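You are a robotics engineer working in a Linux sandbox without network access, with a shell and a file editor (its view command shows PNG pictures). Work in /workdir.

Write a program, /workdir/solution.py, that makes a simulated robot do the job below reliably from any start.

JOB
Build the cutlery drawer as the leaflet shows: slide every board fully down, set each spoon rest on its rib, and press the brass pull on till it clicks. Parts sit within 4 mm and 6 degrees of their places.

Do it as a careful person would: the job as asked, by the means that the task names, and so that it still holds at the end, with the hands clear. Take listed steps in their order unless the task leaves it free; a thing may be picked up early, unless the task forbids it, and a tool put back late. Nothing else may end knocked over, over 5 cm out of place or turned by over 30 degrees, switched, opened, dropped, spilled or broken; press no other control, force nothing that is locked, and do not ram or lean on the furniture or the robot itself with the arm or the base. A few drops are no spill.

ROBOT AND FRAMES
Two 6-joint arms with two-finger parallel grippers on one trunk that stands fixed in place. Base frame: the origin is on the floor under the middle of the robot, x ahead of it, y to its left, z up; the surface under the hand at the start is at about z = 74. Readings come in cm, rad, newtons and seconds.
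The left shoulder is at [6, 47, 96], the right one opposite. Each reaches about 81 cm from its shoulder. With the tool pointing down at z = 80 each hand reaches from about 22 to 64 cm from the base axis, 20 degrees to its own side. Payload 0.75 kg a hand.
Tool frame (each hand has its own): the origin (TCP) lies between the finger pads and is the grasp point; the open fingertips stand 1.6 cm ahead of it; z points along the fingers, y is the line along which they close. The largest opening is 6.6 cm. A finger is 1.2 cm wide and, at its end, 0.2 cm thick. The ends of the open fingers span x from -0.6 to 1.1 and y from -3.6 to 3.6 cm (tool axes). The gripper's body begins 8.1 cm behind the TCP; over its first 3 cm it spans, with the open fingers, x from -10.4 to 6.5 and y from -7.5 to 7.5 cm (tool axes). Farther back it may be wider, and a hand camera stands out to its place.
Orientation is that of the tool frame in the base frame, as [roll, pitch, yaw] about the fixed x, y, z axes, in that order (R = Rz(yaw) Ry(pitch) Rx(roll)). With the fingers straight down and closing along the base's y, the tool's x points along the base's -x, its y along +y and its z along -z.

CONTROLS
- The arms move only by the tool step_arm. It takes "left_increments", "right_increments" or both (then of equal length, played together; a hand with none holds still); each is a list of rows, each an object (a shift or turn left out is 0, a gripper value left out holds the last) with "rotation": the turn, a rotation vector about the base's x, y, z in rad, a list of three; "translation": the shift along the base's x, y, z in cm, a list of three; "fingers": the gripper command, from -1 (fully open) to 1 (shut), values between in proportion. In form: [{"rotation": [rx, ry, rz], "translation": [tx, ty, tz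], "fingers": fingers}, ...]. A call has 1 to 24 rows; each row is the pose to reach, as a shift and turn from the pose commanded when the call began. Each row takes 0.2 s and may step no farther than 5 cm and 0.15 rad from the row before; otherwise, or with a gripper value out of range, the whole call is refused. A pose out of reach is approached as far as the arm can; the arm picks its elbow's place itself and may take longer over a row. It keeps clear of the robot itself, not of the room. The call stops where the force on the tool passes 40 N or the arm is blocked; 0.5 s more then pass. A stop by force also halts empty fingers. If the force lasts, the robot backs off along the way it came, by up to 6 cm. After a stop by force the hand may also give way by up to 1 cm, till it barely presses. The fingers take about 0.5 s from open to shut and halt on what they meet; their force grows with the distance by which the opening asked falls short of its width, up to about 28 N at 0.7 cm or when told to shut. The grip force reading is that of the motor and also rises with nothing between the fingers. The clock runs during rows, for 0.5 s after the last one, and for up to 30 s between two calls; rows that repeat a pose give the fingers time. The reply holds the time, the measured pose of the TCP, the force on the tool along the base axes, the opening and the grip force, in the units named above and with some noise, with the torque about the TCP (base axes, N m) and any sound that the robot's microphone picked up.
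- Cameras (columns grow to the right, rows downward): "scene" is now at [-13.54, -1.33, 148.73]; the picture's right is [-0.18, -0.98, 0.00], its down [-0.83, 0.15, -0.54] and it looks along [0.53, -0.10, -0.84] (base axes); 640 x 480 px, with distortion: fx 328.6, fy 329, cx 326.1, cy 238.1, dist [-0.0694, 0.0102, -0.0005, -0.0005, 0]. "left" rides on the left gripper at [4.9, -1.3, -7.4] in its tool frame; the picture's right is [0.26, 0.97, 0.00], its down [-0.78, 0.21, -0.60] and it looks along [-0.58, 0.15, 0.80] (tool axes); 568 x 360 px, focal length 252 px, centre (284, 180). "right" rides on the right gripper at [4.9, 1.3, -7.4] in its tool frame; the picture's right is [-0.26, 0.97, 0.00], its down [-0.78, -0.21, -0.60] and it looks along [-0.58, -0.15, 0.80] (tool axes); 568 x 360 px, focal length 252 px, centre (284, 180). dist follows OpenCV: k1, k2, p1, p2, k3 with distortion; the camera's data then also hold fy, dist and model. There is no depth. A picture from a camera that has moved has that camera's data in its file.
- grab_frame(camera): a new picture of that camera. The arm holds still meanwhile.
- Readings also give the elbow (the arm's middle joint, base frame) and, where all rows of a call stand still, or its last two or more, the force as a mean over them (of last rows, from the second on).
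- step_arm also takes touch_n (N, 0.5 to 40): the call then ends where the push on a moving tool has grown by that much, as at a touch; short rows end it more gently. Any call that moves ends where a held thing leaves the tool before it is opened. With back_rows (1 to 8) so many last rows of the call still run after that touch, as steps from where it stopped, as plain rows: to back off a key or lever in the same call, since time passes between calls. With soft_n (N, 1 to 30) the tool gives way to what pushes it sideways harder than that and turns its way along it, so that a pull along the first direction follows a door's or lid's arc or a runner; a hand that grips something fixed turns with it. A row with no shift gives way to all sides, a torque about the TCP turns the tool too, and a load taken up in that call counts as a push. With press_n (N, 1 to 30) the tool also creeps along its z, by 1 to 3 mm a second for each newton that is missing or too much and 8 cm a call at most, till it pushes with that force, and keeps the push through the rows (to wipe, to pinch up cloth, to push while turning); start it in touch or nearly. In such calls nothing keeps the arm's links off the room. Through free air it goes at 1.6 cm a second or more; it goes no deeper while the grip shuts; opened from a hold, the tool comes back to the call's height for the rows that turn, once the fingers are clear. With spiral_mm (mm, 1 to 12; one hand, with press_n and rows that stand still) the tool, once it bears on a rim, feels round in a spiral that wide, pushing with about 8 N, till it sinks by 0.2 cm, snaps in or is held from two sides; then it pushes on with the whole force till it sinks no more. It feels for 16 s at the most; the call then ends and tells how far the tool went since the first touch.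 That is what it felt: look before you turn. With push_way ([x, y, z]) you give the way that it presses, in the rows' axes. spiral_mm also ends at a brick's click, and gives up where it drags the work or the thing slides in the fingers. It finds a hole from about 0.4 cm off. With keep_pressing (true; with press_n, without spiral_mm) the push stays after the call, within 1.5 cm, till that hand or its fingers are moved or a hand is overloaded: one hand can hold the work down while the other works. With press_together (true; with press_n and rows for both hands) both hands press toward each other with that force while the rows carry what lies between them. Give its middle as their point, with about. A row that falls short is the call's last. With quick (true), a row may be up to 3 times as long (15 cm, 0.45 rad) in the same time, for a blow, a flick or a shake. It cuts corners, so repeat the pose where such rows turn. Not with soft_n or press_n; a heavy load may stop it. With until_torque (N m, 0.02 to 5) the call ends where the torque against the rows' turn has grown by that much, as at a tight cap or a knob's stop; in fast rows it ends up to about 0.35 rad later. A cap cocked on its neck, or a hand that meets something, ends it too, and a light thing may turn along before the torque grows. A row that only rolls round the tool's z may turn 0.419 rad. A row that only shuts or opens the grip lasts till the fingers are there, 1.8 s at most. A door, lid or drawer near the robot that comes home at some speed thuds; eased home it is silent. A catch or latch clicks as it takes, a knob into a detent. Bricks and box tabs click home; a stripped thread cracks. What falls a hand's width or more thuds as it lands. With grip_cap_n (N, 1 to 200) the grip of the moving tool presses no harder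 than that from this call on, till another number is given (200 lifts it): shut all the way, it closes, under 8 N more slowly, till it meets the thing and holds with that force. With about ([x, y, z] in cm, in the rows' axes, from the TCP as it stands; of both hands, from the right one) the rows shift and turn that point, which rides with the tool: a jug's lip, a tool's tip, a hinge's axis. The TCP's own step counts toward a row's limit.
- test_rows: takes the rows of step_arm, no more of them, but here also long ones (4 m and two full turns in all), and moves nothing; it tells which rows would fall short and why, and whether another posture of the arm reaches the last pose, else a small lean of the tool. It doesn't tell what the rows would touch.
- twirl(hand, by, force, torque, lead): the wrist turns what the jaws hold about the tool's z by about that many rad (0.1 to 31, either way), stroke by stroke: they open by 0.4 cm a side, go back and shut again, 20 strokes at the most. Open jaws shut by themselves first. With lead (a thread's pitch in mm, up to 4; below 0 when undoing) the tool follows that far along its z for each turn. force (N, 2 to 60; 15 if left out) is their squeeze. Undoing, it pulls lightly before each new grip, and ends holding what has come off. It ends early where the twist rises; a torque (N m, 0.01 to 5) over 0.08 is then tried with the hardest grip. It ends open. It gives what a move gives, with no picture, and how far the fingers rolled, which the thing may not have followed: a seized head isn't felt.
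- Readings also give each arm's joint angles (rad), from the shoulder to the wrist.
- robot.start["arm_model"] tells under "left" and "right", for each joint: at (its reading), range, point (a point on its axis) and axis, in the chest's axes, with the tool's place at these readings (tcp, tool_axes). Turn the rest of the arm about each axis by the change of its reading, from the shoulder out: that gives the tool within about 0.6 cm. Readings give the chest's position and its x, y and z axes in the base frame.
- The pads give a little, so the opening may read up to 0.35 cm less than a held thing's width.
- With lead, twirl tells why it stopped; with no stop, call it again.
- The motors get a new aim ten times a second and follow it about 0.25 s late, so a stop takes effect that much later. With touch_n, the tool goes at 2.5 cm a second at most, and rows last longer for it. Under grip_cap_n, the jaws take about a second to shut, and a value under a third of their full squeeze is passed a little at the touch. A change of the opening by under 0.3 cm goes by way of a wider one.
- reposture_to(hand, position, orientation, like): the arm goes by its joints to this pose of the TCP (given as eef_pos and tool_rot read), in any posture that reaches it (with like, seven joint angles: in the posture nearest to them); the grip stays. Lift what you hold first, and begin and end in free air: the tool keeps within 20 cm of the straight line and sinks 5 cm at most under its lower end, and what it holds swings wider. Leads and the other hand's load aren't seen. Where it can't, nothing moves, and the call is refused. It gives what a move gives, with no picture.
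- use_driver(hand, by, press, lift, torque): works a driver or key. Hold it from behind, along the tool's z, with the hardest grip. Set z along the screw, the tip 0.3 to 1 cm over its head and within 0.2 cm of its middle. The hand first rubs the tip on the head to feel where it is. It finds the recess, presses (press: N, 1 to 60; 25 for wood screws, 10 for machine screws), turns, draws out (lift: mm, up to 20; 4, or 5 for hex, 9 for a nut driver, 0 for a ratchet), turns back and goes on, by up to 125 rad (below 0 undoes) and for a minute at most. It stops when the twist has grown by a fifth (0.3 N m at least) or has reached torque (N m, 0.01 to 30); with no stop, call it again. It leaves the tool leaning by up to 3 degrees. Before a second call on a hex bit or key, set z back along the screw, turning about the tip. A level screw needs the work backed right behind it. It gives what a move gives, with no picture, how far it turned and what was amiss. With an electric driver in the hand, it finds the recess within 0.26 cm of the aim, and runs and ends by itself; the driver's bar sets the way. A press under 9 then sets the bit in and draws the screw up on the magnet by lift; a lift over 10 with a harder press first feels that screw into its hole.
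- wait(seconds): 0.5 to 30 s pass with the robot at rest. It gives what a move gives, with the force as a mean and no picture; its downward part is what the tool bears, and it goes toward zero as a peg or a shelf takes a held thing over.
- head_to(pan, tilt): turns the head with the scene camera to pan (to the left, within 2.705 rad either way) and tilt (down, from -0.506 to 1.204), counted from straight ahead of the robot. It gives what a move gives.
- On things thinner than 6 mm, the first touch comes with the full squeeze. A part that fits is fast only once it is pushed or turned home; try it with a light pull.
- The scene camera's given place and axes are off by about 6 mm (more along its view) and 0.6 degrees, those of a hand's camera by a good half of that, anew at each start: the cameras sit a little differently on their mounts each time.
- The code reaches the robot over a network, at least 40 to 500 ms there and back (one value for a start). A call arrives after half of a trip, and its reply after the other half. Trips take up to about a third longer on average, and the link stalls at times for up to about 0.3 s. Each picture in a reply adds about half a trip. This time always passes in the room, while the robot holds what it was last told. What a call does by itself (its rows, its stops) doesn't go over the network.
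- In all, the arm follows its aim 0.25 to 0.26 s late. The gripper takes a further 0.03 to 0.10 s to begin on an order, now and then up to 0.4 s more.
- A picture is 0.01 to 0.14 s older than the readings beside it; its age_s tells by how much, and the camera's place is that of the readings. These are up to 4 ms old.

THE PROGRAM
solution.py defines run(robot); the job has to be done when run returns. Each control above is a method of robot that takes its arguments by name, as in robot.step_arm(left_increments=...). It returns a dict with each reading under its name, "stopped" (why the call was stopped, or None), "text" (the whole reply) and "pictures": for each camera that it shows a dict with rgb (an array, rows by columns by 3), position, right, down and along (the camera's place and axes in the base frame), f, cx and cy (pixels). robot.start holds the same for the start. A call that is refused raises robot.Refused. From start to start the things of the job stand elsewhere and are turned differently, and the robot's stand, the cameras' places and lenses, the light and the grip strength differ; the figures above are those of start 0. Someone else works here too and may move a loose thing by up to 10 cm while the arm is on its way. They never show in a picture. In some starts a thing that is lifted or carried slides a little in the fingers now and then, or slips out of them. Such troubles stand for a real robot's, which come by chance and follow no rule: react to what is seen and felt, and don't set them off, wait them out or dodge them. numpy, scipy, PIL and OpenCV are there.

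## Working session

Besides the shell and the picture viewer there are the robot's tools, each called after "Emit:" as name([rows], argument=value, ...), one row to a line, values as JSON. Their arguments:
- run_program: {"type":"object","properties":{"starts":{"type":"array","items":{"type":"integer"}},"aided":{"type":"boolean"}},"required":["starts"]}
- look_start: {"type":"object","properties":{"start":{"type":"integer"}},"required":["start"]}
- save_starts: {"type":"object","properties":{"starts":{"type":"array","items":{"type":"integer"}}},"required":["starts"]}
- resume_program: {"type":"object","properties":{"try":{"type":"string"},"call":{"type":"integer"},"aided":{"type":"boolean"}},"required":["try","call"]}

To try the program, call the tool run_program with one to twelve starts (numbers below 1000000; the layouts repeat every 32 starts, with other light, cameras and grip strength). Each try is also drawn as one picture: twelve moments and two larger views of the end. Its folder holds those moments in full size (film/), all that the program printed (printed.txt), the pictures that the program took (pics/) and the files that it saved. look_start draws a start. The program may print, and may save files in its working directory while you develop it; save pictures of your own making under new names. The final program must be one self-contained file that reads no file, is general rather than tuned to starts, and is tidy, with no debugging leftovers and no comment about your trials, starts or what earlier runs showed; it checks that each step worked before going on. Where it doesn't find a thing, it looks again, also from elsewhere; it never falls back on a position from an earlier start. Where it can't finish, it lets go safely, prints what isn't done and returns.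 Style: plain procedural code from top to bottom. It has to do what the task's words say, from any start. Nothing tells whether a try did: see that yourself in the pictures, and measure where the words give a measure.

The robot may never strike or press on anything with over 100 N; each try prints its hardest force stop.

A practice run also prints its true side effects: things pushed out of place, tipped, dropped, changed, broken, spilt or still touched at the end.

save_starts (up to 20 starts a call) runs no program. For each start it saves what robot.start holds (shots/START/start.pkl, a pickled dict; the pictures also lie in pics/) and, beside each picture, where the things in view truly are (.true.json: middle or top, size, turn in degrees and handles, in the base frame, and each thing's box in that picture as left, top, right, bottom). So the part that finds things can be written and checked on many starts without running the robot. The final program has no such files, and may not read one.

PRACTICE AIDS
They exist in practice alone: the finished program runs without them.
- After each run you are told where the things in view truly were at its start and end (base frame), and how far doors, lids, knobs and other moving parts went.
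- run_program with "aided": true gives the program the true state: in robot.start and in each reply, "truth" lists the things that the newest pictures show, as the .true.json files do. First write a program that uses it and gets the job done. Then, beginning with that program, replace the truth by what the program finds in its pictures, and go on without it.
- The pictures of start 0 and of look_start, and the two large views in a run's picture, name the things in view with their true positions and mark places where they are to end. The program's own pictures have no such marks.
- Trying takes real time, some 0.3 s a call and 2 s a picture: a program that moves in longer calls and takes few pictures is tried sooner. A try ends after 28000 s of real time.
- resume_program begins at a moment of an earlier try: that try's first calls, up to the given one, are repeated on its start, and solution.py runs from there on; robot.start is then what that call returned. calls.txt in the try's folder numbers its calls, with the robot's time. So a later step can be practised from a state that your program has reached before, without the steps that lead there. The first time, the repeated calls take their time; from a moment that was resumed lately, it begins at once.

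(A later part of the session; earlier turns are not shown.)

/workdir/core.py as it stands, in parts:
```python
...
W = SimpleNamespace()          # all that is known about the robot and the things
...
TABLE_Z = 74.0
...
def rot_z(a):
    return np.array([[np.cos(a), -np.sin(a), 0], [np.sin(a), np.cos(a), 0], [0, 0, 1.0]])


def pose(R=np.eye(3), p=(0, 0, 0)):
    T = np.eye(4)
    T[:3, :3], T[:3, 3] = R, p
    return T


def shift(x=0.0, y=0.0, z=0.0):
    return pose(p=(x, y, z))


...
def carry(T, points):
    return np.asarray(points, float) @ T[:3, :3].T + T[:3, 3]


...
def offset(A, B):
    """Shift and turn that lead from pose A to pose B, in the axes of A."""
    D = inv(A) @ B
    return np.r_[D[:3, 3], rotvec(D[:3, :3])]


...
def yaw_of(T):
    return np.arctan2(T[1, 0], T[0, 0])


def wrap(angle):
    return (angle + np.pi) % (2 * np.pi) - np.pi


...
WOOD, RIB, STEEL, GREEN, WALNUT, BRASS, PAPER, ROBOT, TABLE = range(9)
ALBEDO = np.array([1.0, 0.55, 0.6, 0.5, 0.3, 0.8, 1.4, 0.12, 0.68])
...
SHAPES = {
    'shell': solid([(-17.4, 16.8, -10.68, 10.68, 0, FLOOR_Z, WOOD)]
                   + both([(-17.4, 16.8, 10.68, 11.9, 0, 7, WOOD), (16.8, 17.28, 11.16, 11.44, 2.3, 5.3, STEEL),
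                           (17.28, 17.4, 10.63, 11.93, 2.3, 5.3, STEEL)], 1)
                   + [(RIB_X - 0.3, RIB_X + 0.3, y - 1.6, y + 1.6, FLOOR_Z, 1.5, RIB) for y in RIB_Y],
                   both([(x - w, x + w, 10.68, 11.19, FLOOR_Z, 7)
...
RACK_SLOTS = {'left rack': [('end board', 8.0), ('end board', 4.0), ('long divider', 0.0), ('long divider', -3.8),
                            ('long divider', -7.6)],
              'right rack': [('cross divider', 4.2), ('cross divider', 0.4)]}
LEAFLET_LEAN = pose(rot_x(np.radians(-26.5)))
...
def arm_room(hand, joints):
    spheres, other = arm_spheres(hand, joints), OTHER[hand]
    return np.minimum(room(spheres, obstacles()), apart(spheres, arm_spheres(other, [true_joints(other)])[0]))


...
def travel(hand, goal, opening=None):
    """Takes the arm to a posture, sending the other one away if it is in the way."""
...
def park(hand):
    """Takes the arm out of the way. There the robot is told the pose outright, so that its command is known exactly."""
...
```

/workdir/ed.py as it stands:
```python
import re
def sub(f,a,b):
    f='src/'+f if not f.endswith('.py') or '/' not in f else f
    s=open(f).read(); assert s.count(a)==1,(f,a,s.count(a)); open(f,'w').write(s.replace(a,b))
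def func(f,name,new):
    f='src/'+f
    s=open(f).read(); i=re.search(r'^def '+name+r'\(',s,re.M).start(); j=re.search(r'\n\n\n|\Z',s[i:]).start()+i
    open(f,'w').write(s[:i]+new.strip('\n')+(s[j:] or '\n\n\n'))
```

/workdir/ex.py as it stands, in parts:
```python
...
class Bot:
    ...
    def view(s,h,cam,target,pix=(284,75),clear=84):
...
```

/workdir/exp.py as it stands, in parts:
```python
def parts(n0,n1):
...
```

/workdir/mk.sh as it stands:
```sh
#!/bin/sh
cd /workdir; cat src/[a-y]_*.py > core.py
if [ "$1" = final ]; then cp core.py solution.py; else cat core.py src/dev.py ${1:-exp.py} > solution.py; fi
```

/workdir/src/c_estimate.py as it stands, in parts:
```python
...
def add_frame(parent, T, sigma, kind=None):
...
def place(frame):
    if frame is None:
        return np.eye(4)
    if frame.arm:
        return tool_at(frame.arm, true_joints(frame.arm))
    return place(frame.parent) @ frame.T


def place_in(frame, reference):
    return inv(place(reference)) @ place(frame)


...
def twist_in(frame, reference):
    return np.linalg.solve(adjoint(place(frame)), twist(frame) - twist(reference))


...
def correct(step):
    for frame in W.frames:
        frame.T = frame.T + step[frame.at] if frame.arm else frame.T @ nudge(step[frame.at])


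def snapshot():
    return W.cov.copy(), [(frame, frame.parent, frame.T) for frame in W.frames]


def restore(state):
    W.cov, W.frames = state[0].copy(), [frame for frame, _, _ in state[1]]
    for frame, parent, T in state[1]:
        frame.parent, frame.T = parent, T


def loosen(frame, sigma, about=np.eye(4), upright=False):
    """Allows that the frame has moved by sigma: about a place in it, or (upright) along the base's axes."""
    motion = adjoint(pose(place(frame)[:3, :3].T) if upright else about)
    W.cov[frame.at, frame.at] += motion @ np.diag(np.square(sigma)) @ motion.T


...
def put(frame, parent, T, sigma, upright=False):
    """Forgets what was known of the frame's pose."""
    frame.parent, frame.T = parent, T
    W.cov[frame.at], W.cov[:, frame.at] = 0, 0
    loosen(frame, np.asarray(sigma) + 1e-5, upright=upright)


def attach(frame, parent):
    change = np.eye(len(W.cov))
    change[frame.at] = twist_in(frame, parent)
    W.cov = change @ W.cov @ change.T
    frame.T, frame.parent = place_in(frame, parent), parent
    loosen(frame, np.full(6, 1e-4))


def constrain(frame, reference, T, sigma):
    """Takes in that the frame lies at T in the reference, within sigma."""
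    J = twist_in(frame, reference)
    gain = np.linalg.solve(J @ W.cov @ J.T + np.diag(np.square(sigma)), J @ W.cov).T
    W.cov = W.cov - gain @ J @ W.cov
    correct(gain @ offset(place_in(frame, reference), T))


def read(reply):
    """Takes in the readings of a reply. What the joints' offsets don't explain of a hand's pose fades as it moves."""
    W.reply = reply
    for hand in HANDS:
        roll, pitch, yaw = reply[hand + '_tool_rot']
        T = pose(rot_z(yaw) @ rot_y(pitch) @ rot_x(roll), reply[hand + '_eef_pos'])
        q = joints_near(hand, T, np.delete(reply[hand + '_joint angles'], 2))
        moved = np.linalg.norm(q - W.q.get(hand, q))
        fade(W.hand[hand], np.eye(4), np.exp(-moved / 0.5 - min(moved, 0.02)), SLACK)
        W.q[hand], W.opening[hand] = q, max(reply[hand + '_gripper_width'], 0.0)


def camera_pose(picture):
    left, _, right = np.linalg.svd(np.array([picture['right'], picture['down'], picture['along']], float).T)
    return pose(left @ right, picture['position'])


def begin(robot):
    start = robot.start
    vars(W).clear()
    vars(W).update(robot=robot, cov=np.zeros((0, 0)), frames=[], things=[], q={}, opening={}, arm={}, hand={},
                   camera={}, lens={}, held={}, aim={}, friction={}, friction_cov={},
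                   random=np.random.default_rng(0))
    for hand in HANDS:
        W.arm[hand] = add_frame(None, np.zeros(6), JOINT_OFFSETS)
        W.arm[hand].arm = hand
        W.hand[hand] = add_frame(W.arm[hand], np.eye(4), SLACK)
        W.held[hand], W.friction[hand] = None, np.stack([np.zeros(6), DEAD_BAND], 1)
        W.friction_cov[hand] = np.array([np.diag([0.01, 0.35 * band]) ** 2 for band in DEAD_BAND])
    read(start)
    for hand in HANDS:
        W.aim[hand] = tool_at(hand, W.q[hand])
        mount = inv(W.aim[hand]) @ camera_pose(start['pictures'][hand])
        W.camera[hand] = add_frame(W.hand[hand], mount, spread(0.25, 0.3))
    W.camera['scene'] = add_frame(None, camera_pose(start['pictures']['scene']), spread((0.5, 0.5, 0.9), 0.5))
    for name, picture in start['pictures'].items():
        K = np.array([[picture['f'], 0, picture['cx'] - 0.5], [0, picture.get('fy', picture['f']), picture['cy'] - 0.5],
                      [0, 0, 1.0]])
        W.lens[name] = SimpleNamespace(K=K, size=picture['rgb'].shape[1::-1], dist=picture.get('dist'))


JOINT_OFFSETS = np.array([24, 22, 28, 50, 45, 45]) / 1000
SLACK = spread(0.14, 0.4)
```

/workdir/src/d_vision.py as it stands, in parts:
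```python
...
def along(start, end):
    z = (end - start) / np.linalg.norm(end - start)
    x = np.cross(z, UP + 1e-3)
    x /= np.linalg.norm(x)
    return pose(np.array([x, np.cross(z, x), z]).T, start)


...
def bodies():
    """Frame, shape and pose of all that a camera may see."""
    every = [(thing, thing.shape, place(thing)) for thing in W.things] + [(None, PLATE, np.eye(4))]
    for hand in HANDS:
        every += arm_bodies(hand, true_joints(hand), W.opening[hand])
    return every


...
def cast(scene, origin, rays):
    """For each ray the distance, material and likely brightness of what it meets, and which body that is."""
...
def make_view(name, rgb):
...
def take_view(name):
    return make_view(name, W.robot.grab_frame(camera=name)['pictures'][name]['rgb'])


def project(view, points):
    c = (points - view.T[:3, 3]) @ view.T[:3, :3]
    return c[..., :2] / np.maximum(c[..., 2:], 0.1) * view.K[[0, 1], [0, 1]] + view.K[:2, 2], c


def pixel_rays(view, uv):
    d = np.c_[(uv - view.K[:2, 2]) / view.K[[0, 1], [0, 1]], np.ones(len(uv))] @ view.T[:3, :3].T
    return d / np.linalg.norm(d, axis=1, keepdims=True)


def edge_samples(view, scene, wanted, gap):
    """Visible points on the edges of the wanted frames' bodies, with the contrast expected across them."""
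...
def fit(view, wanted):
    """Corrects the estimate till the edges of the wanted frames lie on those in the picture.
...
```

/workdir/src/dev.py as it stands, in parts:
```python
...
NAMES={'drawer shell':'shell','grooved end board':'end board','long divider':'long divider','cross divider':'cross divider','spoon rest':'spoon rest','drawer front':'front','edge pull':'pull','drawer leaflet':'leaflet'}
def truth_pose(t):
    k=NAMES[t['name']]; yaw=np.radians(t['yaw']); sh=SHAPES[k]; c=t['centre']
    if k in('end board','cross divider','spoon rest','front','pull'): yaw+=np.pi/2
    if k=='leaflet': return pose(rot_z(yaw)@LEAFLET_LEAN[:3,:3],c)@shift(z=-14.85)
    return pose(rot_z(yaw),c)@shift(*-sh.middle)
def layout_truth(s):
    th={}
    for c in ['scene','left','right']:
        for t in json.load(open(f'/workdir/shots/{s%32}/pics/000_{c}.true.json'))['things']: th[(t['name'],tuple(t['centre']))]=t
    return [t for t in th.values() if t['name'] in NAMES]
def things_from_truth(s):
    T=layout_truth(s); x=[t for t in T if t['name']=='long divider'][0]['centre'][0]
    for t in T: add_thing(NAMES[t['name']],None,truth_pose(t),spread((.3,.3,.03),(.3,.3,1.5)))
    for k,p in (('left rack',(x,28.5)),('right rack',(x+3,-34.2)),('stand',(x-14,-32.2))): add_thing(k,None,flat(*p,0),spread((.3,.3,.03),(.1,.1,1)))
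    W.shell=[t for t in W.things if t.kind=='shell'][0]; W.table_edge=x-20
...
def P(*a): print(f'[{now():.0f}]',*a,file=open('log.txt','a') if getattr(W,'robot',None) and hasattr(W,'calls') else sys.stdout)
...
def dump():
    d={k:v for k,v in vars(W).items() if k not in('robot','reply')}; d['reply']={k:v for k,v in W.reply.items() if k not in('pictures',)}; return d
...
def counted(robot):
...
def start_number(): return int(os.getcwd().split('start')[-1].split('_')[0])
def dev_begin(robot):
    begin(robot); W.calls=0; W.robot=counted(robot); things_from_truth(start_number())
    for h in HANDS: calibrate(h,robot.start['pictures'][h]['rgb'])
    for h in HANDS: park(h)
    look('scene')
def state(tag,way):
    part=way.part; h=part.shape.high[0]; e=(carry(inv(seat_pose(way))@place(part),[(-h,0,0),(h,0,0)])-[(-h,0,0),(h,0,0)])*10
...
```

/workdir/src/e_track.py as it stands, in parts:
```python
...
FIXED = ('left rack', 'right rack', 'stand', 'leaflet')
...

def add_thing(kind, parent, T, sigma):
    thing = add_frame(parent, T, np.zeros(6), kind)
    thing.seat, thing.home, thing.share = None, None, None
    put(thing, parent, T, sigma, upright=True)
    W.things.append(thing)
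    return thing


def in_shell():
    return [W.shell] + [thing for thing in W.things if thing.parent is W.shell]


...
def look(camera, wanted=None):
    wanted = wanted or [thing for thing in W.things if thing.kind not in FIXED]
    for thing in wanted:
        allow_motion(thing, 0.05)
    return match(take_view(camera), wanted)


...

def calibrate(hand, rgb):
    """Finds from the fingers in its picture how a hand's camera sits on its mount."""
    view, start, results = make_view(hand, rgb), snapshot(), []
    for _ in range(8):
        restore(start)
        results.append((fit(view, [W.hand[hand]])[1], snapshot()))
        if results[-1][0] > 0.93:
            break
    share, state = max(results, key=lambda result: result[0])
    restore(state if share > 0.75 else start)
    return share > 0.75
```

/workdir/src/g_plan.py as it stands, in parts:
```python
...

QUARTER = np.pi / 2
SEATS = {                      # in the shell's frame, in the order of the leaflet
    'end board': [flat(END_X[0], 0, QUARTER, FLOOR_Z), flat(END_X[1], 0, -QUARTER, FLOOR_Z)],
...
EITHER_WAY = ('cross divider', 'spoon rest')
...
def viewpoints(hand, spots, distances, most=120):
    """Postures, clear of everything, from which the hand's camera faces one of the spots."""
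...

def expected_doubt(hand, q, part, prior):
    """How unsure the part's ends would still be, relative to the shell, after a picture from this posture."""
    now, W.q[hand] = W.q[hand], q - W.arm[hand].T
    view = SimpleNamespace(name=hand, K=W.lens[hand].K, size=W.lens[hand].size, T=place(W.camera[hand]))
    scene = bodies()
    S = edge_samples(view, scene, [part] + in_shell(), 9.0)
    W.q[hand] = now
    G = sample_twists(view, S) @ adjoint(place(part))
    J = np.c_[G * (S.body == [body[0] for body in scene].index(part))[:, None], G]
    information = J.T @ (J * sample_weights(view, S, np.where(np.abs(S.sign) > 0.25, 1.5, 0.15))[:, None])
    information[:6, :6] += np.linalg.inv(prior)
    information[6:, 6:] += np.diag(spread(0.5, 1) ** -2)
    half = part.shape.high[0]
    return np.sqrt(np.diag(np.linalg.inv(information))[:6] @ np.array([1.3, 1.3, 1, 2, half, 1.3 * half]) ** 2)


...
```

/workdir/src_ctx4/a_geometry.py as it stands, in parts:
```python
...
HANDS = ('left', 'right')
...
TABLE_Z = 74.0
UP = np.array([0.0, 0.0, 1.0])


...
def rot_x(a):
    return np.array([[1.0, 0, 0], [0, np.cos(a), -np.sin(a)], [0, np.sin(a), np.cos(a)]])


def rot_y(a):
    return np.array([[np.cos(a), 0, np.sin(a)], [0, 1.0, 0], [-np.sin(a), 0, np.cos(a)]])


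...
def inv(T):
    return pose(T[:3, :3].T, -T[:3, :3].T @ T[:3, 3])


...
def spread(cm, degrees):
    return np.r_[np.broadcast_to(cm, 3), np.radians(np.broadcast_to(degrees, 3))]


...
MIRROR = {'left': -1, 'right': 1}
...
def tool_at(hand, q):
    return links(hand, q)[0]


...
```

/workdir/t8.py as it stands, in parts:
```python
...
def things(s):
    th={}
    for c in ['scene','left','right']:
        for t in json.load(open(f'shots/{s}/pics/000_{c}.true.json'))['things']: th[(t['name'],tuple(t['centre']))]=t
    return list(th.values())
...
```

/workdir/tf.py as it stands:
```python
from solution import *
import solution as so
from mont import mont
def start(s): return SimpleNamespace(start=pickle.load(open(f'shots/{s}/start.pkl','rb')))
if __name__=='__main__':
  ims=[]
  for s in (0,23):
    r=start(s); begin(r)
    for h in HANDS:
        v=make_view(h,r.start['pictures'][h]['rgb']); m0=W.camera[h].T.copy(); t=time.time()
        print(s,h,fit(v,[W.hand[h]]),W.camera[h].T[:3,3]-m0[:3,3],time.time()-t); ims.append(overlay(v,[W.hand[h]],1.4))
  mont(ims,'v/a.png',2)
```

```bash
cd /workdir; cat > src/e_yfind.py <<'E'
# ------------------------------------------------------------------ finding the things

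DIRECTIONS = 12


def pixel_grid(left, top, right, bottom, stride):
    return np.stack(np.meshgrid(np.arange(left, right, stride), np.arange(top, bottom, stride)), -1).astype(float)


def evidence(view):
    """How well each pixel suits an edge of each direction, each material, and all but each material.

    What is known to be something else, and the picture's border, speak neither for nor against."""
    light = np.log(view.image.mean(2) + 15)
    slope, maps = (cv2.Sobel(light, cv2.CV_32F, 1, 0) + 1j * cv2.Sobel(light, cv2.CV_32F, 0, 1)) / 8, []
    for k in range(DIRECTIONS):
        turned = slope * np.exp(-2j * np.pi * k / DIRECTIONS)
        contrast = 3 * np.maximum(turned.real - np.abs(turned.imag), 0).astype(np.float32)
        maps.append(cv2.dilate(contrast ** 2 / (contrast ** 2 + 0.008), np.ones((3, 3))))
    maps = np.concatenate([maps, view.like.transpose(2, 0, 1), 1 - view.like.transpose(2, 0, 1)])
    grid = pixel_grid(0, 0, *view.size, 2)
    material = cast(bodies(), view.T[:3, 3], pixel_rays(view, grid.reshape(-1, 2)))[1].reshape(grid.shape[:2])
    known = cv2.resize((material != TABLE).astype(np.uint8), view.size, interpolation=cv2.INTER_NEAREST)
    known[[0, -1]] = known[:, [0, -1]] = 1
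    known = cv2.dilate(known, np.ones((3, 3))) > 0
    for material in (BRASS, GREEN):
        maps[DIRECTIONS + material, known] = np.maximum(maps[DIRECTIONS + material, known], 0.3)
    plain = [k for k in range(len(maps)) if k - DIRECTIONS not in (BRASS, GREEN)]
    maps[plain] = np.where(known, 0.35, maps[plain])
    return maps


def template(view, scene):
    """Points on the bodies' edges, on their faces and round them, with the map of evidence that each should suit."""
    corners = project(view, np.vstack([carry(T, shape.outline) for _, shape, T in scene]))[0]
    low, high = corners.min(0), corners.max(0)
    stride = max(1.0, (high - low).max() / 40)
    S = edge_samples(view, scene, [None], 3 * stride)
    plain = (np.abs(S.sign) > 0.2) & ~np.isin(S.material, (BRASS, GREEN)).any(1)
    heading = np.arctan2(S.normal[:, 1] * S.sign, S.normal[:, 0] * S.sign)
    groups = [(S.points[plain], np.round(heading[plain] * DIRECTIONS / 2 / np.pi).astype(int) % DIRECTIONS)]
    grid = pixel_grid(*(low - 5 * stride), *(high + 5 * stride), stride)
    rays = pixel_rays(view, grid.reshape(-1, 2))
    distance, material, _, who = cast(scene, view.T[:3, 3], rays)
    points = view.T[:3, 3] + rays * (distance - 3 * (who < 0))[:, None]
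    main = np.bincount(material[who >= 0], minlength=2)[1:].argmax() + 1
    if main in (GREEN, WALNUT, BRASS, PAPER) and (material == main).sum() > 0.15 * (who >= 0).sum():
        mask = (material == main).reshape(grid.shape[:2])
        away = ndimage.distance_transform_edt(~mask).ravel()
        inside = np.flatnonzero(ndimage.binary_erosion(mask).ravel() | (mask.sum() < 40) & mask.ravel())
        for chosen, index in ((inside, main), (np.flatnonzero((away > 1.9) & (away < 3.5)), len(ALBEDO) + main)):
            chosen = chosen[::len(chosen) // 30 + 1]
            groups.append((points[chosen], np.full(len(chosen), DIRECTIONS + index)))
    groups = [group for group in groups if len(group[1]) > 3]
    weights = [np.full(len(index), 1 / len(index) / len(groups)) for _, index in groups]
    return [np.concatenate(column) for column in (*zip(*groups), weights)] if groups else None


def likely_poses(view, parts, turns, area, count):
    """The poses in the area (x, x, y, y) at which the parts, each a shape and a pose, best suit the picture."""
    view.T = place(W.camera[view.name])
    maps, middle, found = evidence(view), np.array([np.mean(area[:2]), np.mean(area[2:]), TABLE_Z]), []
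    size = parts[0][0].radius
    stride = np.linalg.norm(middle - view.T[:3, 3]) / view.K[0, 0] * (1.6 if size < 5 else 2.5)
    shifts = np.pad(pixel_grid(*np.array(area)[[0, 2, 1, 3]], stride).reshape(-1, 2) - middle[:2], ((0, 0), (0, 1)))
    seen_shifts = (shifts @ view.T[:3, :3]).astype(np.float32)
    for turn in turns:
        T = shift(*middle) @ turn
        marks = template(view, [(None, shape, T @ within) for shape, within in parts])
        if marks is None:
            continue
        c = project(view, marks[0])[1].astype(np.float32)
        depth = np.maximum(c[:, 2] + seen_shifts[:, 2:], 1)
        u, v = [((c[:, a] + seen_shifts[:, a:a + 1]) / depth * view.K[a, a] + view.K[a, 2] + 0.5).clip(0, view.size[a] - 1)
                for a in (0, 1)]
        score = maps[marks[1], v.astype(int), u.astype(int)] @ marks[2]
        for _ in range(count):
            best = score.argmax()
            found.append((score[best], shift(*shifts[best]) @ T))
            score[np.linalg.norm(shifts - shifts[best], axis=1) < 2] = 0
    chosen = []
    for score, T in sorted(found, key=lambda entry: -entry[0]):
        if len(chosen) < count and all(np.linalg.norm(offset(T, U) * [1, 1, 1, 3, 3, 3]) > 2.5 for _, U in chosen):
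            chosen.append((score, T))
    return chosen


def headings(span, stride, middle=0, z=0.0):
    return [pose(rot_z(a), (0, 0, z)) for a in np.radians(middle + np.arange(-span / 2, span / 2, stride))]
E
./mk.sh; cat > t4.py <<'E'
from tf import *
def scene(s):
    r=start(s); begin(r); v=make_view('scene',r.start['pictures']['scene']['rgb']); return v,layout_truth(s)
def err(T,kind,tr):
    L=[truth_pose(t) for t in tr if NAMES[t['name']]==kind]
    if not L: return (np.nan,np.nan)
    U=min(L,key=lambda U:np.linalg.norm((U-T)[:2,3])); a=np.degrees(wrap(yaw_of(U)-yaw_of(T)))
    if kind=='spoon rest': a=(a+90)%180-90
    return round(float(np.linalg.norm((U-T)[:2,3])),1),round(a)
def rack(k): return [(SHAPES[k],np.eye(4))]+[(SHAPES[b],shift(0,y,.6)) for b,y in RACK_SLOTS[k]]
if __name__=='__main__':
 for s in map(int,sys.argv[1:]):
    v,tr=scene(s); t0=time.time(); out=[]
    x=[t for t in tr if t['name']=='long divider'][0]['centre'][0]
    for k,area,p in (('left rack',(30,62,10,48),(x,28.5)),('right rack',(30,62,-52,-15),(x+3,-34.2))):
        c=likely_poses(v,rack(k),headings(12,3),area,2); out.append(k[0]+' '+' '.join(f'{sc:.2f}{(T[:2,3]-p).round(1)}' for sc,T in c))
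    for k,area,turns,n in (('shell',(28,64,-22,20),headings(360,4),2),('front',(24,72,-64,-12),headings(360,5,z=.3),2),('pull',(18,72,-68,0),headings(360,15,z=.3),2),('spoon rest',(18,76,-68,0),headings(180,15),1),('leaflet',(58,84,-24,18),[T@LEAFLET_LEAN for T in headings(36,3,-90)],1)):
        c=likely_poses(v,[(SHAPES[k],np.eye(4))],turns,area,n); out.append(k[:2]+' '+' '.join(f'{sc:.2f}{err(T,k,tr)}' for sc,T in c))
    print(s,'|'.join(out),f'{time.time()-t0:.0f}s')
E
(python t4.py 0 1 2 3 4 5 > o1.txt & python t4.py 9 10 16 18 21 25 > o2.txt; wait); cat o1.txt o2.txt
```

```text
0 l 0.83[ 7.3 -1.7] 0.82[ 2.7 -1.7]|r 0.69[ 0.5 -0.9] 0.62[ 3.6 -1.7]|sh 0.73(1.8, -2) 0.60(2.4, 178)|fr 0.97(2.0, 0) 0.93(2.0, -180)|pu 1.00(3.5, -175) 0.97(1.4, 5)|sp 0.99(2.3, 12)|le 0.52(nan, nan) 8s
1 l 0.82[-1.8 -0.6] 0.81[ 4.2 -0.6]|r 0.70[-1.3  0.2] 0.67[-4.8  0.2]|sh 0.66(1.4, 0) 0.56(1.7, -180)|fr 0.96(0.9, 0) 0.91(0.9, -180)|pu 0.99(1.7, -1) 0.99(0.2, 179)|sp 0.98(2.0, -15)|le 0.56(3.3, -1) 6s
2 l 0.85[-1.3  0.3] 0.79[2.7 0.3]|r 0.74[-1.   0.3] 0.67[-5.9  0.3]|sh 0.75(0.3, 0) 0.57(1.0, -180)|fr 0.91(1.7, -2) 0.91(1.7, 178)|pu 0.98(1.6, 0) 0.96(3.3, -180)|sp 0.97(1.0, -14)|le 0.63(2.3, 0) 6s
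3 l 0.87[-0.4 -0.3] 0.84[-1.1  3.5]|r 0.75[-0.2 -0.9] 0.63[ 2.8 -0.9]|sh 0.82(0.7, -2) 0.63(0.8, 178)|fr 0.91(0.8, 1) 0.86(0.8, -179)|pu 1.00(0.6, 0) 0.97(1.7, -180)|sp 0.98(0.3, -20)|le 0.56(2.8, -3) 7s
4 l 0.76[4.7 4.9] 0.76[-0.3  1.3]|r 0.69[1.  0.7] 0.63[0.3 4.2]|sh 0.70(1.2, 2) 0.56(1.8, -178)|fr 0.96(1.3, 0) 0.92(1.3, -180)|pu 0.93(0.5, -129) 0.91(0.9, 36)|sp 0.97(0.7, -15)|le 0.57(18.3, 9) 9s
5 l 0.74[-0.8  0.7] 0.74[-7.8  0.7]|r 0.81[-1.  -0.1] 0.73[ 1.7 -0.1]|sh 0.54(1.0, 0) 0.50(4.8, 0)|fr 0.87(0.4, -179) 0.87(0.4, 1)|pu 0.90(0.9, 4) 0.88(2.0, 169)|sp 0.95(0.5, -21)|le 0.57(0.7, 2) 6s
9 l 0.78[ 0.3 -0.5] 0.75[0.3 3.6]|r 0.67[-0.2 -0.5] 0.67[0.7 3.6]|sh 0.77(1.1, 1) 0.64(1.1, -179)|fr 0.97(0.7, 0) 0.92(0.7, -180)|pu 0.98(1.9, -176) 0.98(0.3, 4)|sp 0.96(0.5, 6)|le 0.53(0.4, 4) 7s
10 l 0.85[-1.9 -0.7] 0.82[3.2 3.6]|r 0.64[-0.4  4.6] 0.63[3.9 4.6]|sh 0.51(0.9, 0) 0.45(5.0, 0)|fr 0.91(1.6, 0) 0.87(1.6, -180)|pu 0.98(1.1, 15) 0.97(1.5, 165)|sp 0.97(2.0, 5)|le 0.51(nan, nan) 7s
16 l 0.83[ 0.1 -0.6] 0.79[-0.8  3.6]|r 0.75[ 0.7 -0.6] 0.66[ 4.1 -0.6]|sh 0.56(0.7, -1) 0.48(7.6, 87)|fr 0.78(26.3, -156) 0.77(16.3, 24)|pu 0.82(2.6, 86) 0.81(3.4, -124)|sp 0.97(1.4, 16)|le 0.56(nan, nan) 6s
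18 l 0.82[4.4 1.5] 0.77[2.1 6.2]|r 0.66[3.1 0.1] 0.65[0.8 4. ]|sh 0.72(2.2, 1) 0.57(2.2, -179)|fr 0.91(1.6, 0) 0.89(1.6, -180)|pu 0.93(1.9, -96) 0.93(1.5, -36)|sp 0.98(2.1, 1)|le 0.63(14.6, 0) 8s
21 l 0.84[0.2 0. ] 0.81[8.1 0. ]|r 0.69[-1. -0.] 0.66[-3.6 -0. ]|sh 0.59(0.7, 0) 0.48(19.9, -92)|fr 0.92(0.7, 0) 0.89(1.3, -180)|pu 0.97(0.4, 0) 0.96(1.6, -90)|sp 0.97(1.1, 12)|le 0.59(2.5, -1) 6s
25 l 0.83[-0.8 -0.5] 0.82[ 1.8 -0.5]|r 0.67[-0.3  0.3] 0.63[-3.7  0.3]|sh 0.77(0.2, -1) 0.61(7.5, 179)|fr 0.97(0.6, 0) 0.94(0.6, -180)|pu 0.98(0.6, -13) 0.97(2.1, -148)|sp 0.98(0.5, -3)|le 0.51(nan, nan) 7s
```

```bash
cd /workdir; python - <<'E'
from ed import *
func('e_yfind.py','template','''
def template(view, scene):
    """Points on the bodies' edges, on their faces and round them, with the map of evidence that each should suit."""
    corners = project(view, np.vstack([carry(T, shape.outline) for _, shape, T in scene]))[0]
    low, high = corners.min(0), corners.max(0)
    stride = max(1.0, (high - low).max() / 40)
    S = edge_samples(view, scene, [None], 2.5 * stride)
    plain = (np.abs(S.sign) > 0.2) & ~np.isin(S.material, (BRASS, GREEN)).any(1)
    heading = np.arctan2(S.normal[:, 1] * S.sign, S.normal[:, 0] * S.sign)[plain]
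    alike = (np.cos(heading[:, None] - heading) ** 8).sum(1)
    groups = [(S.points[plain], np.round(heading * DIRECTIONS / 2 / np.pi).astype(int) % DIRECTIONS, alike ** -0.8)]
    grid = pixel_grid(*(low - 5 * stride), *(high + 5 * stride), stride)
    rays = pixel_rays(view, grid.reshape(-1, 2))
    distance, material, _, who = cast(scene, view.T[:3, 3], rays)
    points = view.T[:3, 3] + rays * (distance - 3 * (who < 0))[:, None]
    main = np.bincount(material[who >= 0], minlength=2)[1:].argmax() + 1
    if main in (GREEN, WALNUT, BRASS, PAPER) and (material == main).sum() > 0.15 * (who >= 0).sum():
        inside = material == main
        away = ndimage.distance_transform_edt(who.reshape(grid.shape[:2]) < 0).ravel()
        for chosen, index in ((inside, main), ((away > 1.2) & (away < 2.5), len(ALBEDO) + main)):
            chosen = W.random.permutation(np.flatnonzero(chosen))[:50]
            groups.append((points[chosen], np.full(len(chosen), DIRECTIONS + index), np.ones(len(chosen))))
    groups = [(points, index, weights / weights.sum()) for points, index, weights in groups if len(index) > 3]
    points, index, weights = [np.concatenate(column) for column in zip(*groups)] or [None] * 3
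    return (points, index, weights / len(groups)) if groups else None
''')
E
./mk.sh; (python t4.py 0 1 2 3 4 5 > o1.txt & python t4.py 9 10 16 18 21 25 > o2.txt; wait); cat o1.txt o2.txt
```

```text
0 l 0.91[ 0.4 -1.7] 0.74[-0.3  2.1]|r 0.69[ 0.5 -0.9] 0.63[ 3.6 -1.7]|sh 0.76(1.8, -2) 0.59(2.4, 178)|fr 0.89(2.0, 0) 0.87(2.0, -180)|pu 0.93(2.1, 5) 0.91(3.5, -175)|sp 0.92(2.3, -3)|le 0.54(nan, nan) 11s
1 l 0.80[-1.8 -0.6] 0.74[-4.4 -0.6]|r 0.67[-1.3  0.2] 0.64[-2.2  3.7]|sh 0.69(1.4, 0) 0.57(1.7, -180)|fr 0.88(0.9, 0) 0.85(1.0, -180)|pu 0.94(1.7, -1) 0.93(1.7, 89)|sp 0.94(1.8, -13)|le 0.57(4.3, -1) 8s
2 l 0.88[-0.5  0.3] 0.70[0.3 4.3]|r 0.79[-1.   0.3] 0.61[-5.1  0.3]|sh 0.78(0.3, 0) 0.57(1.0, -180)|fr 0.91(1.2, -177) 0.88(1.2, -2)|pu 0.93(2.7, 165) 0.91(1.3, 0)|sp 0.92(1.1, -8)|le 0.62(3.2, 0) 9s
3 l 0.82[-1.1 -1. ] 0.77[ 1.9 -0.3]|r 0.75[-1.  -0.2] 0.63[ 2.1 -0.2]|sh 0.85(0.7, -2) 0.63(0.8, 178)|fr 0.89(0.1, 1) 0.87(0.8, -179)|pu 0.94(0.3, 0) 0.92(1.7, -180)|sp 0.93(0.8, -1)|le 0.56(2.8, -6) 10s
4 l 0.76[-0.3  1.3] 0.65[-3.8  1.3]|r 0.68[0.3 0.7] 0.66[-0.4  4.2]|sh 0.71(1.2, 2) 0.56(1.8, -178)|fr 0.89(1.3, 0) 0.88(1.3, -180)|pu 0.86(0.8, -9) 0.86(0.9, 51)|sp 0.94(1.3, 8)|le 0.53(1.5, -12) 12s
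5 l 0.69[-0.8  0.7] 0.63[-5.1  0.7]|r 0.81[-0.1 -0.1] 0.68[ 2.6 -0.1]|sh 0.54(1.0, 0) 0.49(4.8, 0)|fr 0.81(0.4, 1) 0.80(0.4, 176)|pu 0.86(0.9, 4) 0.85(2.5, 169)|sp 0.92(0.6, 6)|le 0.57(5.4, -16) 6s
9 l 0.73[ 0.3 -0.5] 0.67[0.3 3.6]|r 0.74[-0.2 -0.5] 0.66[ 3.1 -0.5]|sh 0.76(1.1, 1) 0.62(1.1, -179)|fr 0.87(0.7, -180) 0.85(0.7, 0)|pu 0.92(0.3, 4) 0.90(1.9, 169)|sp 0.90(0.7, 6)|le 0.55(1.3, 4) 11s
10 l 0.79[-1.9 -0.7] 0.72[ 0.7 -0.7]|r 0.72[-1.3  1.2] 0.65[1.3 1.2]|sh 0.53(0.9, 0) 0.48(4.9, -4)|fr 0.86(1.6, 0) 0.82(1.6, -180)|pu 0.94(1.3, 90) 0.94(1.4, -180)|sp 0.92(1.0, 4)|le 0.52(nan, nan) 8s
16 l 0.78[ 0.1 -0.6] 0.70[-3.3 -0.6]|r 0.79[ 0.7 -0.6] 0.69[ 3.3 -0.6]|sh 0.59(0.7, -1) 0.48(7.6, 87)|fr 0.67(4.5, -1) 0.66(4.5, 14)|pu 0.77(1.4, -4) 0.76(4.7, -154)|sp 0.97(1.4, -14)|le 0.59(nan, nan) 8s
18 l 0.82[1.3 1.5] 0.69[0.5 5.4]|r 0.67[1.5 0.9] 0.65[-2.4  0.1]|sh 0.77(2.2, 1) 0.58(6.8, -179)|fr 0.85(1.6, 0) 0.85(1.6, -180)|pu 0.90(0.3, 99) 0.88(1.9, -96)|sp 0.93(2.1, -14)|le 0.62(2.1, 0) 10s
21 l 0.79[-0.7  0. ] 0.73[2.9 0. ]|r 0.63[-1.8 -0. ] 0.61[ 1.7 -0. ]|sh 0.62(0.7, 0) 0.51(4.8, 92)|fr 0.81(1.3, 0) 0.80(0.7, -180)|pu 0.92(2.1, 165) 0.91(1.6, -90)|sp 0.94(1.1, -3)|le 0.58(2.0, -1) 8s
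25 l 0.85[-0.8 -0.5] 0.78[-3.4 -0.5]|r 0.70[-1.1  0.3] 0.62[ 1.5 -0.6]|sh 0.73(0.2, -1) 0.61(7.5, 179)|fr 0.86(0.6, -180) 0.86(0.6, 0)|pu 0.93(0.6, 2) 0.91(1.3, -88)|sp 0.96(0.3, -3)|le 0.56(nan, nan) 8s
```

```bash
cd /workdir; python - <<'E'
from ed import *
func('c_estimate.py','constrain','''
def constrain(frame, reference, T, sigma, upright=False):
    """Takes in that the frame lies at T in the reference, within sigma along its own or (upright) the base's axes."""
    axes = np.kron(np.eye(2), place(frame)[:3, :3] if upright else np.eye(3))
    J = axes @ twist_in(frame, reference)
    gain = np.linalg.solve(J @ W.cov @ J.T + np.diag(np.square(sigma)), J @ W.cov).T
    W.cov = W.cov - gain @ J @ W.cov
    correct(gain @ axes @ offset(place_in(frame, reference), T))
''')
sub('c_estimate.py',"frames=[], things=[], q={},","frames=[], things=[], missing=[], q={},")
sub('c_estimate.py',"camera={}, lens={}, held={},","camera={}, lens={}, held={}, width={}, clicks=0,")
sub('c_estimate.py',"spread((0.5, 0.5, 0.9), 0.5))","SCENE_MOUNT)")
sub('c_estimate.py',"SLACK = spread(0.14, 0.4)\n","SLACK, SCENE_MOUNT = spread(0.14, 0.4), spread((0.6, 0.6, 1.0), 0.6)\n\n\n")
sub('c_estimate.py',"    W.reply = reply\n","    W.reply = reply\n    W.clicks += 'click' in reply['text']\n")
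func('e_track.py','add_thing','''
def new_thing(kind):
    thing = add_frame(None, np.eye(4), np.full(6, 1e-4), kind)
    thing.seat, thing.home, thing.share, thing.sure = None, None, None, True
    return thing
''')
func('e_track.py','calibrate','''
def fit_afresh(view, wanted, enough):
    """The best of several fits, for a camera whose pose is hardly known. Tells whether it has been taken."""
    start, results = snapshot(), []
    for _ in range(8):
        restore(start)
        results.append((fit(view, wanted)[1], snapshot()))
        if results[-1][0] > enough + 0.12:
            break
    share, state = max(results, key=lambda result: result[0])
    restore(state if share > enough else start)
    return share > enough
''')
open('src/e_yfind.py','a').write('''

def lose(thing):
    if thing in W.things:
        W.things.remove(thing)
    if thing not in W.missing:
        W.missing.append(thing)


def suppose(thing, view, T, play):
    """Takes it that the thing is where the camera sees T, within this play (cm, degrees) of its height and lean."""
    put(thing, W.camera[view.name], inv(view.T) @ T, spread(0.5, 15))
    loosen(thing, spread((0, 0, 6), 0), inv(T) @ along(T[:3, 3], view.T[:3, 3]))
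    attach(thing, None)
    constrain(thing, None, T, spread((50, 50, play[0]), (play[1], play[1], min(15, 45 / thing.shape.radius))), upright=True)


def find(thing, view, turns, area, play=(0.03, 0.2), least=0.6):
    """Searches the picture for the thing, and for a rack together with its boards. Tells whether it is there."""
    boards = [child for child in W.frames if child.parent is thing and thing.kind in RACK_SLOTS or child is thing][1:]
    lose(thing)
    candidates = likely_poses(view, [(thing.shape, np.eye(4))] + [(b.shape, b.T) for b in boards], turns, area, 5)
    known, start, results = W.things, snapshot(), []
    W.things = known + [thing] + boards
    for score, T in candidates:
        if score > max(candidates[0][0] - 0.1, 0.45):
            restore(start)
            view.T = place(W.camera[view.name])
            suppose(thing, view, T, play)
            share = fit(view, boards or [thing])[1] if thing.kind not in ('stand', 'leaflet') else score
            results.append(((min(share, 1.1) + score) / 2, snapshot()))
    thing.share, state = max(results + [(0, start)], key=lambda result: result[0])
    restore(state if thing.share > least else start)
    if thing.share > least:
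        W.missing.remove(thing)
    else:
        W.things = known
    return thing.share > least


def resting(kind, upright):
    """The ways in which a part can stand on the table, or else lie on it."""
    shape, turns = SHAPES[kind], []
    for R in [np.eye(3)] if upright else [rot_x(QUARTER), rot_x(-QUARTER), rot_x(np.pi), rot_y(QUARTER), rot_y(-QUARTER)]:
        corners = (shape.outline - shape.middle) @ R.T
        if upright or np.ptp(corners[:, 2]) < 2.2 * np.ptp(corners[:, :2], axis=0).min():
            span = 180 if upright and kind in EITHER_WAY else 360
            turns += [T @ pose(R, (0, 0, -corners[:, 2].min())) @ shift(*-shape.middle)
                      for T in headings(span, min(15, 80 / shape.radius))]
    return turns


def around(point, reach):
    return point[0] - reach, point[0] + reach, point[1] - reach, point[1] + reach


def table_edge(view):
    """From how far ahead the table is seen."""
    grid = pixel_grid(18, -45, 45, 45, 0.5)
    u, v = project(view, np.dstack([grid, np.full(grid.shape[:2], TABLE_Z)]))[0].astype(np.float32).transpose(2, 0, 1)
    table = cv2.remap(view.like[..., TABLE], u, v, cv2.INTER_LINEAR).mean(0)
    return grid[0, np.argmax(table > 0.6 * table.max()), 0]


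''')
sub('e_yfind.py',"    boards = [child for child in W.frames if child.parent is thing and thing.kind in RACK_SLOTS or child is thing][1:]\n","    boards = [child for child in W.frames if child.parent is thing and thing.kind in RACK_SLOTS]\n")
sub('g_plan.py',"QUARTER = np.pi / 2\n","")
sub('a_geometry.py',"UP = np.array([0.0, 0.0, 1.0])\n","UP, QUARTER = np.array([0.0, 0.0, 1.0]), np.pi / 2\n")
open('src/j_survey.py','w').write('''# ------------------------------------------------------------------ getting to know the scene

WHOLE_TABLE = (20, 76, -68, 46)
PLAY = {'pull': (0.5, 3), 'front': (0.3, 0.5)}                      # these may stand on something


def aim_head():
    W.robot.head_to(pan=-0.15, tilt=0.9)
    picture = W.robot.grab_frame(camera='scene')['pictures']['scene']
    put(W.camera['scene'], None, camera_pose(picture), SCENE_MOUNT)
    return make_view('scene', picture['rgb'])


def list_things():
    W.shell = new_thing('shell')
    W.missing = [W.shell]
    for kind, slots in RACK_SLOTS.items():
        W.missing.append(new_thing(kind))
        for board, y in slots:
            put(new_thing(board), W.missing[-1], shift(0, y, 0.6), spread((0.3, 0.06, 0.03), (1, 0.1, 0.3)))
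    W.missing += [new_thing(kind) for kind in ['leaflet', 'front', 'pull', 'stand'] + ['spoon rest'] * 4]


def search(thing, view, area=WHOLE_TABLE, upright=True):
    """Searches a picture for a thing, in the ways in which it may stand."""
    kind = thing.kind
    if kind in RACK_SLOTS:
        return find(thing, view, headings(12, 3), (30, 62, 8, 50) if kind == 'left rack' else (30, 62, -55, -12))
    if kind == 'leaflet':
        return find(thing, view, [T @ LEAFLET_LEAN for T in headings(36, 3, -90)], (58, 84, -24, 18), (0.3, 2), 0.45)
    if kind == 'stand':
        return find(thing, view, headings(30, 10), (20, 45, -45, -20), least=0.62)
    thing.sure = upright and kind in EITHER_WAY + ('shell',)
    return find(thing, view, resting(kind, upright), area, PLAY.get(kind, (0.03, 0.2)) if upright else (0.5, 6))


def peer(hand, point, distances, liking, margin=3):
    """Takes a picture of a point from the clear posture that is liked best."""
    joints = viewpoints(hand, np.array([point]), distances, 200)
    joints = joints[arm_room(hand, joints) > margin] if len(joints) else joints
    for q in sorted(joints, key=liking, reverse=True)[:4]:
        if travel(hand, q, 6.6):
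            return take_view(hand)
    return None


def edges_in_view(hand, q, wanted):
    now, W.q[hand] = W.q[hand], q - W.arm[hand].T
    view = SimpleNamespace(name=hand, K=W.lens[hand].K, size=W.lens[hand].size, T=place(W.camera[hand]))
    scene = bodies()
    W.q[hand] = now
    return view, scene, edge_samples(view, scene, wanted, 9.0)


def calibrate_arm(hand):
    """Finds the offsets of an arm's joints from looks at the things, with the forearm rolled this way and that."""
    wanted, done = [thing for thing in W.things if thing.kind not in FIXED and thing.sure], 0
    point = place(W.shell)[:3, 3] * [1, 0.5, 1] - [0, 10 * MIRROR[hand], 0]
    for _ in range(7):
        roll = (0, 1, -1)[done]
        view = peer(hand, point, (30, 44), lambda q: np.log(1 + len(edges_in_view(hand, q, wanted)[2].uv)) - abs(q[3] - roll), 7)
        done += view is not None and fit_afresh(view, wanted, 0.66)
        if done == 3:
            break
    park(hand)
    return done > 0


def inspect(thing):
    """Looks at a thing from close by, till two looks agree on how it is turned."""
    hand, seen = 'left' if place(thing)[1, 3] > 5 else 'right', []
    upright = place(thing)[2, 2] > 0.85
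    for _ in range(5):
        T = place(thing)
        point, axis = carry(T, thing.shape.middle), T[:3, int(thing.shape.radius > 5)]

        def liking(q):
            sight = point - (tool_at(hand, q) @ W.camera[hand].T)[:3, 3]
            count = len(edges_in_view(hand, q, [thing])[2].uv)
            return np.log(1 + count) + 1.5 * min(abs(sight @ axis) / np.linalg.norm(sight), 0.7) + W.random.normal() * 0.25

        view = peer(hand, point, np.array([13, 22]) + thing.shape.radius, liking)
        if view is None or not search(thing, view, around(point, 5), upright):
            break
        if any(np.linalg.norm(offset(U, place(thing)) * [1, 1, 1, 4, 4, 4]) < 1.5 for U in seen):
            thing.sure = True
            break
        seen.append(place(thing))
    park(hand)
    return thing.sure


def survey():
    for hand in HANDS:
        fit_afresh(make_view(hand, W.robot.start['pictures'][hand]['rgb']), [W.hand[hand]], 0.78)
    for hand in HANDS:
        park(hand)
    view = aim_head()
    W.table_edge = table_edge(view)
    list_things()
    for thing in list(W.missing):
        search(thing, view)
    return W.shell in W.things and all([calibrate_arm(hand) for hand in HANDS])


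''')
sub('g_plan.py','''    now, W.q[hand] = W.q[hand], q - W.arm[hand].T
    view = SimpleNamespace(name=hand, K=W.lens[hand].K, size=W.lens[hand].size, T=place(W.camera[hand]))
    scene = bodies()
    S = edge_samples(view, scene, [part] + in_shell(), 9.0)
    W.q[hand] = now
''','''    view, scene, S = edges_in_view(hand, q, [part] + in_shell())
''')
s=open('src/j_survey.py').read(); i=s.index('def edges_in_view'); j=s.index('def calibrate_arm'); f=s[i:j]; open('src/j_survey.py','w').write(s[:i]+s[j:])
sub('g_plan.py','def expected_doubt',f+'def expected_doubt')
sub('dev.py',"def things_from_truth(s):","def add_thing(kind,parent,T,sigma):\n    t=new_thing(kind); put(t,parent,T,sigma,upright=True); W.things.append(t); return t\ndef things_from_truth(s):")
sub('dev.py',"    for h in HANDS: calibrate(h,robot.start['pictures'][h]['rgb'])\n    for h in HANDS: park(h)\n    look('scene')\n","")
sub('dev.py',"W.robot=counted(robot); things_from_truth(start_number())","W.robot=counted(robot)")
open('src/dev.py','a').write('''def layout_err(thing,s):
    L=[truth_pose(t) for t in layout_truth(s) if NAMES[t['name']]==thing.kind]; T=place(thing)
    if not L: return '-'
    U=min(L,key=lambda U:np.linalg.norm((U-T)[:2,3])); a=np.degrees(wrap(yaw_of(T)-yaw_of(U)))
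    if thing.kind=='spoon rest': a=(a+90)%180-90
    return '%.0f,%.0f,%.0f,%.0f°'%(*(T-U)[:3,3]*10,a)
_find=find
def find(thing,view,*a,**k):
    if hasattr(W,'calls') and view.name!='scene': pickle.dump((dump(),view.name,thing,a,k),open(f'find{W.calls:04d}.pkl','wb'))
    r=_find(thing,view,*a,**k); P('  find',view.name,thing.kind,f'{thing.share:.2f}',r,place(thing)[:2,3].round(0),layout_err(thing,getattr(W,'layout',None) or start_number()) if r else ''); return r
_fit_afresh=fit_afresh
def fit_afresh(view,wanted,e):
    if hasattr(W,'calls') and W.calls: pickle.dump((dump(),view.name,wanted),open(f'fresh{W.calls:04d}.pkl','wb'))
    r=_fit_afresh(view,wanted,e); P('  afresh',view.name,r,(W.arm[view.name].T*1000).round(0),W.q[view.name][3].round(1)); return r
''')
E
./mk.sh; cat > t5.py <<'E'
from tf import *
for s in map(int,sys.argv[1:]):
    r=start(s); begin(r); W.layout=s+32; v=make_view('scene',r.start['pictures']['scene']['rgb']); list_things(); t0=time.time(); out=[]
    so.P=lambda *a:None
    for t in list(W.missing):
        ok=search(t,v); out.append(f"{t.kind[:2]} {t.share:.2f} "+(layout_err(t,s) if t.kind in NAMES.values() else str(place(t)[:2,3].round(0))) if ok else f'{t.kind[:2]} NO {t.share:.2f}')
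    print(s,table_edge(v),'|'.join(out),f'{time.time()-t0:.0f}s',flush=True)
E
(python t5.py 0 1 2 3 4 5 8 > o1.txt & python t5.py 9 10 16 18 21 25 > o2.txt; wait); cat o1.txt o2.txt
```

```text
0 24.0 sh 0.77 16,-8,-0,0°|le 0.86 [41. 28.]|ri 0.76 [ 44. -35.]|le 0.51 -|fr 0.74 21,-12,-5,0°|pu 0.81 17,-12,-1,7°|st 0.74 [ 27. -33.]|sp 0.83 24,-11,0,2°|sp 0.83 29,-14,0,1°|sp 0.79 18,-9,0,-0°|sp 0.77 23,-12,0,-7° 49s
1 23.5 sh 0.64 7,-0,-0,0°|le 0.77 [40. 28.]|ri 0.70 [ 43. -34.]|le 0.54 -14,-10,-0,4°|fr 0.70 11,-7,-6,-0°|pu 0.92 10,-3,0,-3°|st 0.76 [ 27. -32.]|sp 0.84 10,-5,0,1°|sp 0.83 13,-4,0,-1°|sp 0.77 16,-5,0,-1°|sp 0.74 11,-3,0,4° 36s
2 23.0 sh 0.78 9,-3,-0,-1°|le 0.86 [40. 28.]|ri 0.82 [ 43. -35.]|le 0.62 14,-29,-0,3°|fr 0.83 10,-6,2,-0°|pu 0.73 12,-5,-0,4°|st 0.81 [ 26. -32.]|sp 0.87 10,-3,0,-4°|sp 0.86 8,-4,0,2°|sp 0.78 17,-6,0,-3°|sp 0.72 5,-6,0,21° 40s
3 22.5 sh 0.82 8,1,-0,1°|le 0.87 [40. 28.]|ri 0.80 [ 43. -35.]|le 0.55 0,-4,-0,3°|fr 0.85 12,-4,2,-0°|pu 0.91 9,-2,1,-1°|st 0.85 [ 26. -32.]|sp 0.85 10,-6,0,-1°|sp 0.85 10,-5,0,-2°|sp 0.78 13,-4,0,-0°|sp 0.70 12,-1,0,18° 44s
4 23.5 sh 0.76 11,5,0,0°|le 0.85 [40. 29.]|ri 0.79 [ 44. -34.]|le 0.56 2,7,-0,0°|fr 0.78 16,-2,-4,0°|pu 0.79 10,1,1,-0°|st 0.79 [ 27. -32.]|sp 0.79 18,1,0,9°|sp 0.78 16,1,0,4°|sp 0.80 19,5,0,-3°|sp NO 0.59 45s
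5 22.0 sh NO 0.57|le 0.76 [39. 29.]|ri 0.75 [ 43. -34.]|le 0.57 -43,-5,-0,4°|fr 0.80 3,-1,1,-1°|pu 0.75 -0,6,2,5°|st 0.83 [ 26. -32.]|sp 0.89 4,1,0,0°|sp 0.85 5,1,0,2°|sp 0.85 6,2,0,3°|sp 0.73 5,2,-0,4° 23s
8 27.5 sh NO 0.58|le 0.79 [50. 28.]|ri 0.70 [ 53. -35.]|le 0.58 -|fr 0.70 11,-11,-6,-0°|pu 0.82 6,-10,0,3°|st NO 0.59|sp 0.82 8,-8,0,1°|sp 0.64 8,-5,0,5°|sp 0.65 5,-5,0,2°|sp NO 0.56 15s
9 24.0 sh 0.80 15,-6,-0,-0°|le 0.78 [41. 28.]|ri 0.79 [ 44. -35.]|le 0.56 6,-6,-0,-1°|fr 0.75 12,-14,-5,-1°|pu 0.87 9,-9,0,-2°|st 0.79 [ 27. -33.]|sp 0.83 10,-11,0,-1°|sp 0.75 13,-11,0,6°|sp 0.71 10,-15,0,-7°|sp NO 0.49 49s
10 23.5 sh NO 0.55|le 0.79 [39. 28.]|ri 0.74 [ 44. -34.]|le 0.53 -|fr 0.72 17,1,-5,1°|pu 0.79 17,-1,-9,2°|st NO 0.61|sp 0.86 15,2,0,1°|sp 0.80 15,4,0,5°|sp 0.83 15,7,0,0°|sp 0.62 14,6,0,3° 33s
16 28.5 sh NO 0.58|le 0.80 [51. 28.]|ri 0.75 [ 55. -35.]|le 0.58 -|fr NO 0.47|pu NO 0.58|st 0.84 [ 37. -33.]|sp 0.80 22,-11,0,-2°|sp 0.82 23,-12,0,1°|sp 0.76 22,-8,0,19°|sp 0.72 32,-17,-0,9° 39s
18 24.0 sh 0.75 12,5,0,0°|le 0.86 [41. 29.]|ri 0.80 [ 44. -34.]|le 0.62 -7,-5,-0,3°|fr 0.75 14,-5,-6,-0°|pu 0.83 -7,2,-2,178°|st 0.67 [ 27. -32.]|sp 0.86 17,-2,0,2°|sp 0.85 11,-3,0,-0°|sp 0.83 12,-2,0,1°|sp 0.76 17,-3,0,1° 43s
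21 21.5 sh NO 0.59|le 0.85 [39. 28.]|ri 0.62 [ 41. -35.]|le 0.58 -20,-16,-0,1°|fr 0.70 -5,-11,-6,-1°|pu 0.86 -4,-9,-10,-1°|st 0.77 [ 39. -24.]|sp 0.80 -11,-6,0,2°|sp 0.72 -5,-11,-0,-5°|sp 0.67 -13,-3,0,13°|sp NO 0.60 30s
25 23.5 sh 0.68 10,-0,-0,-0°|le 0.81 [45. 28.]|ri 0.72 [ 49. -35.]|le 0.51 -|fr 0.71 14,-9,-6,0°|pu 0.74 13,-10,-1,-14°|st 0.85 [ 31. -32.]|sp 0.86 10,-3,0,1°|sp 0.84 11,-4,0,3°|sp 0.84 9,-6,0,-1°|sp NO 0.58 35s
```

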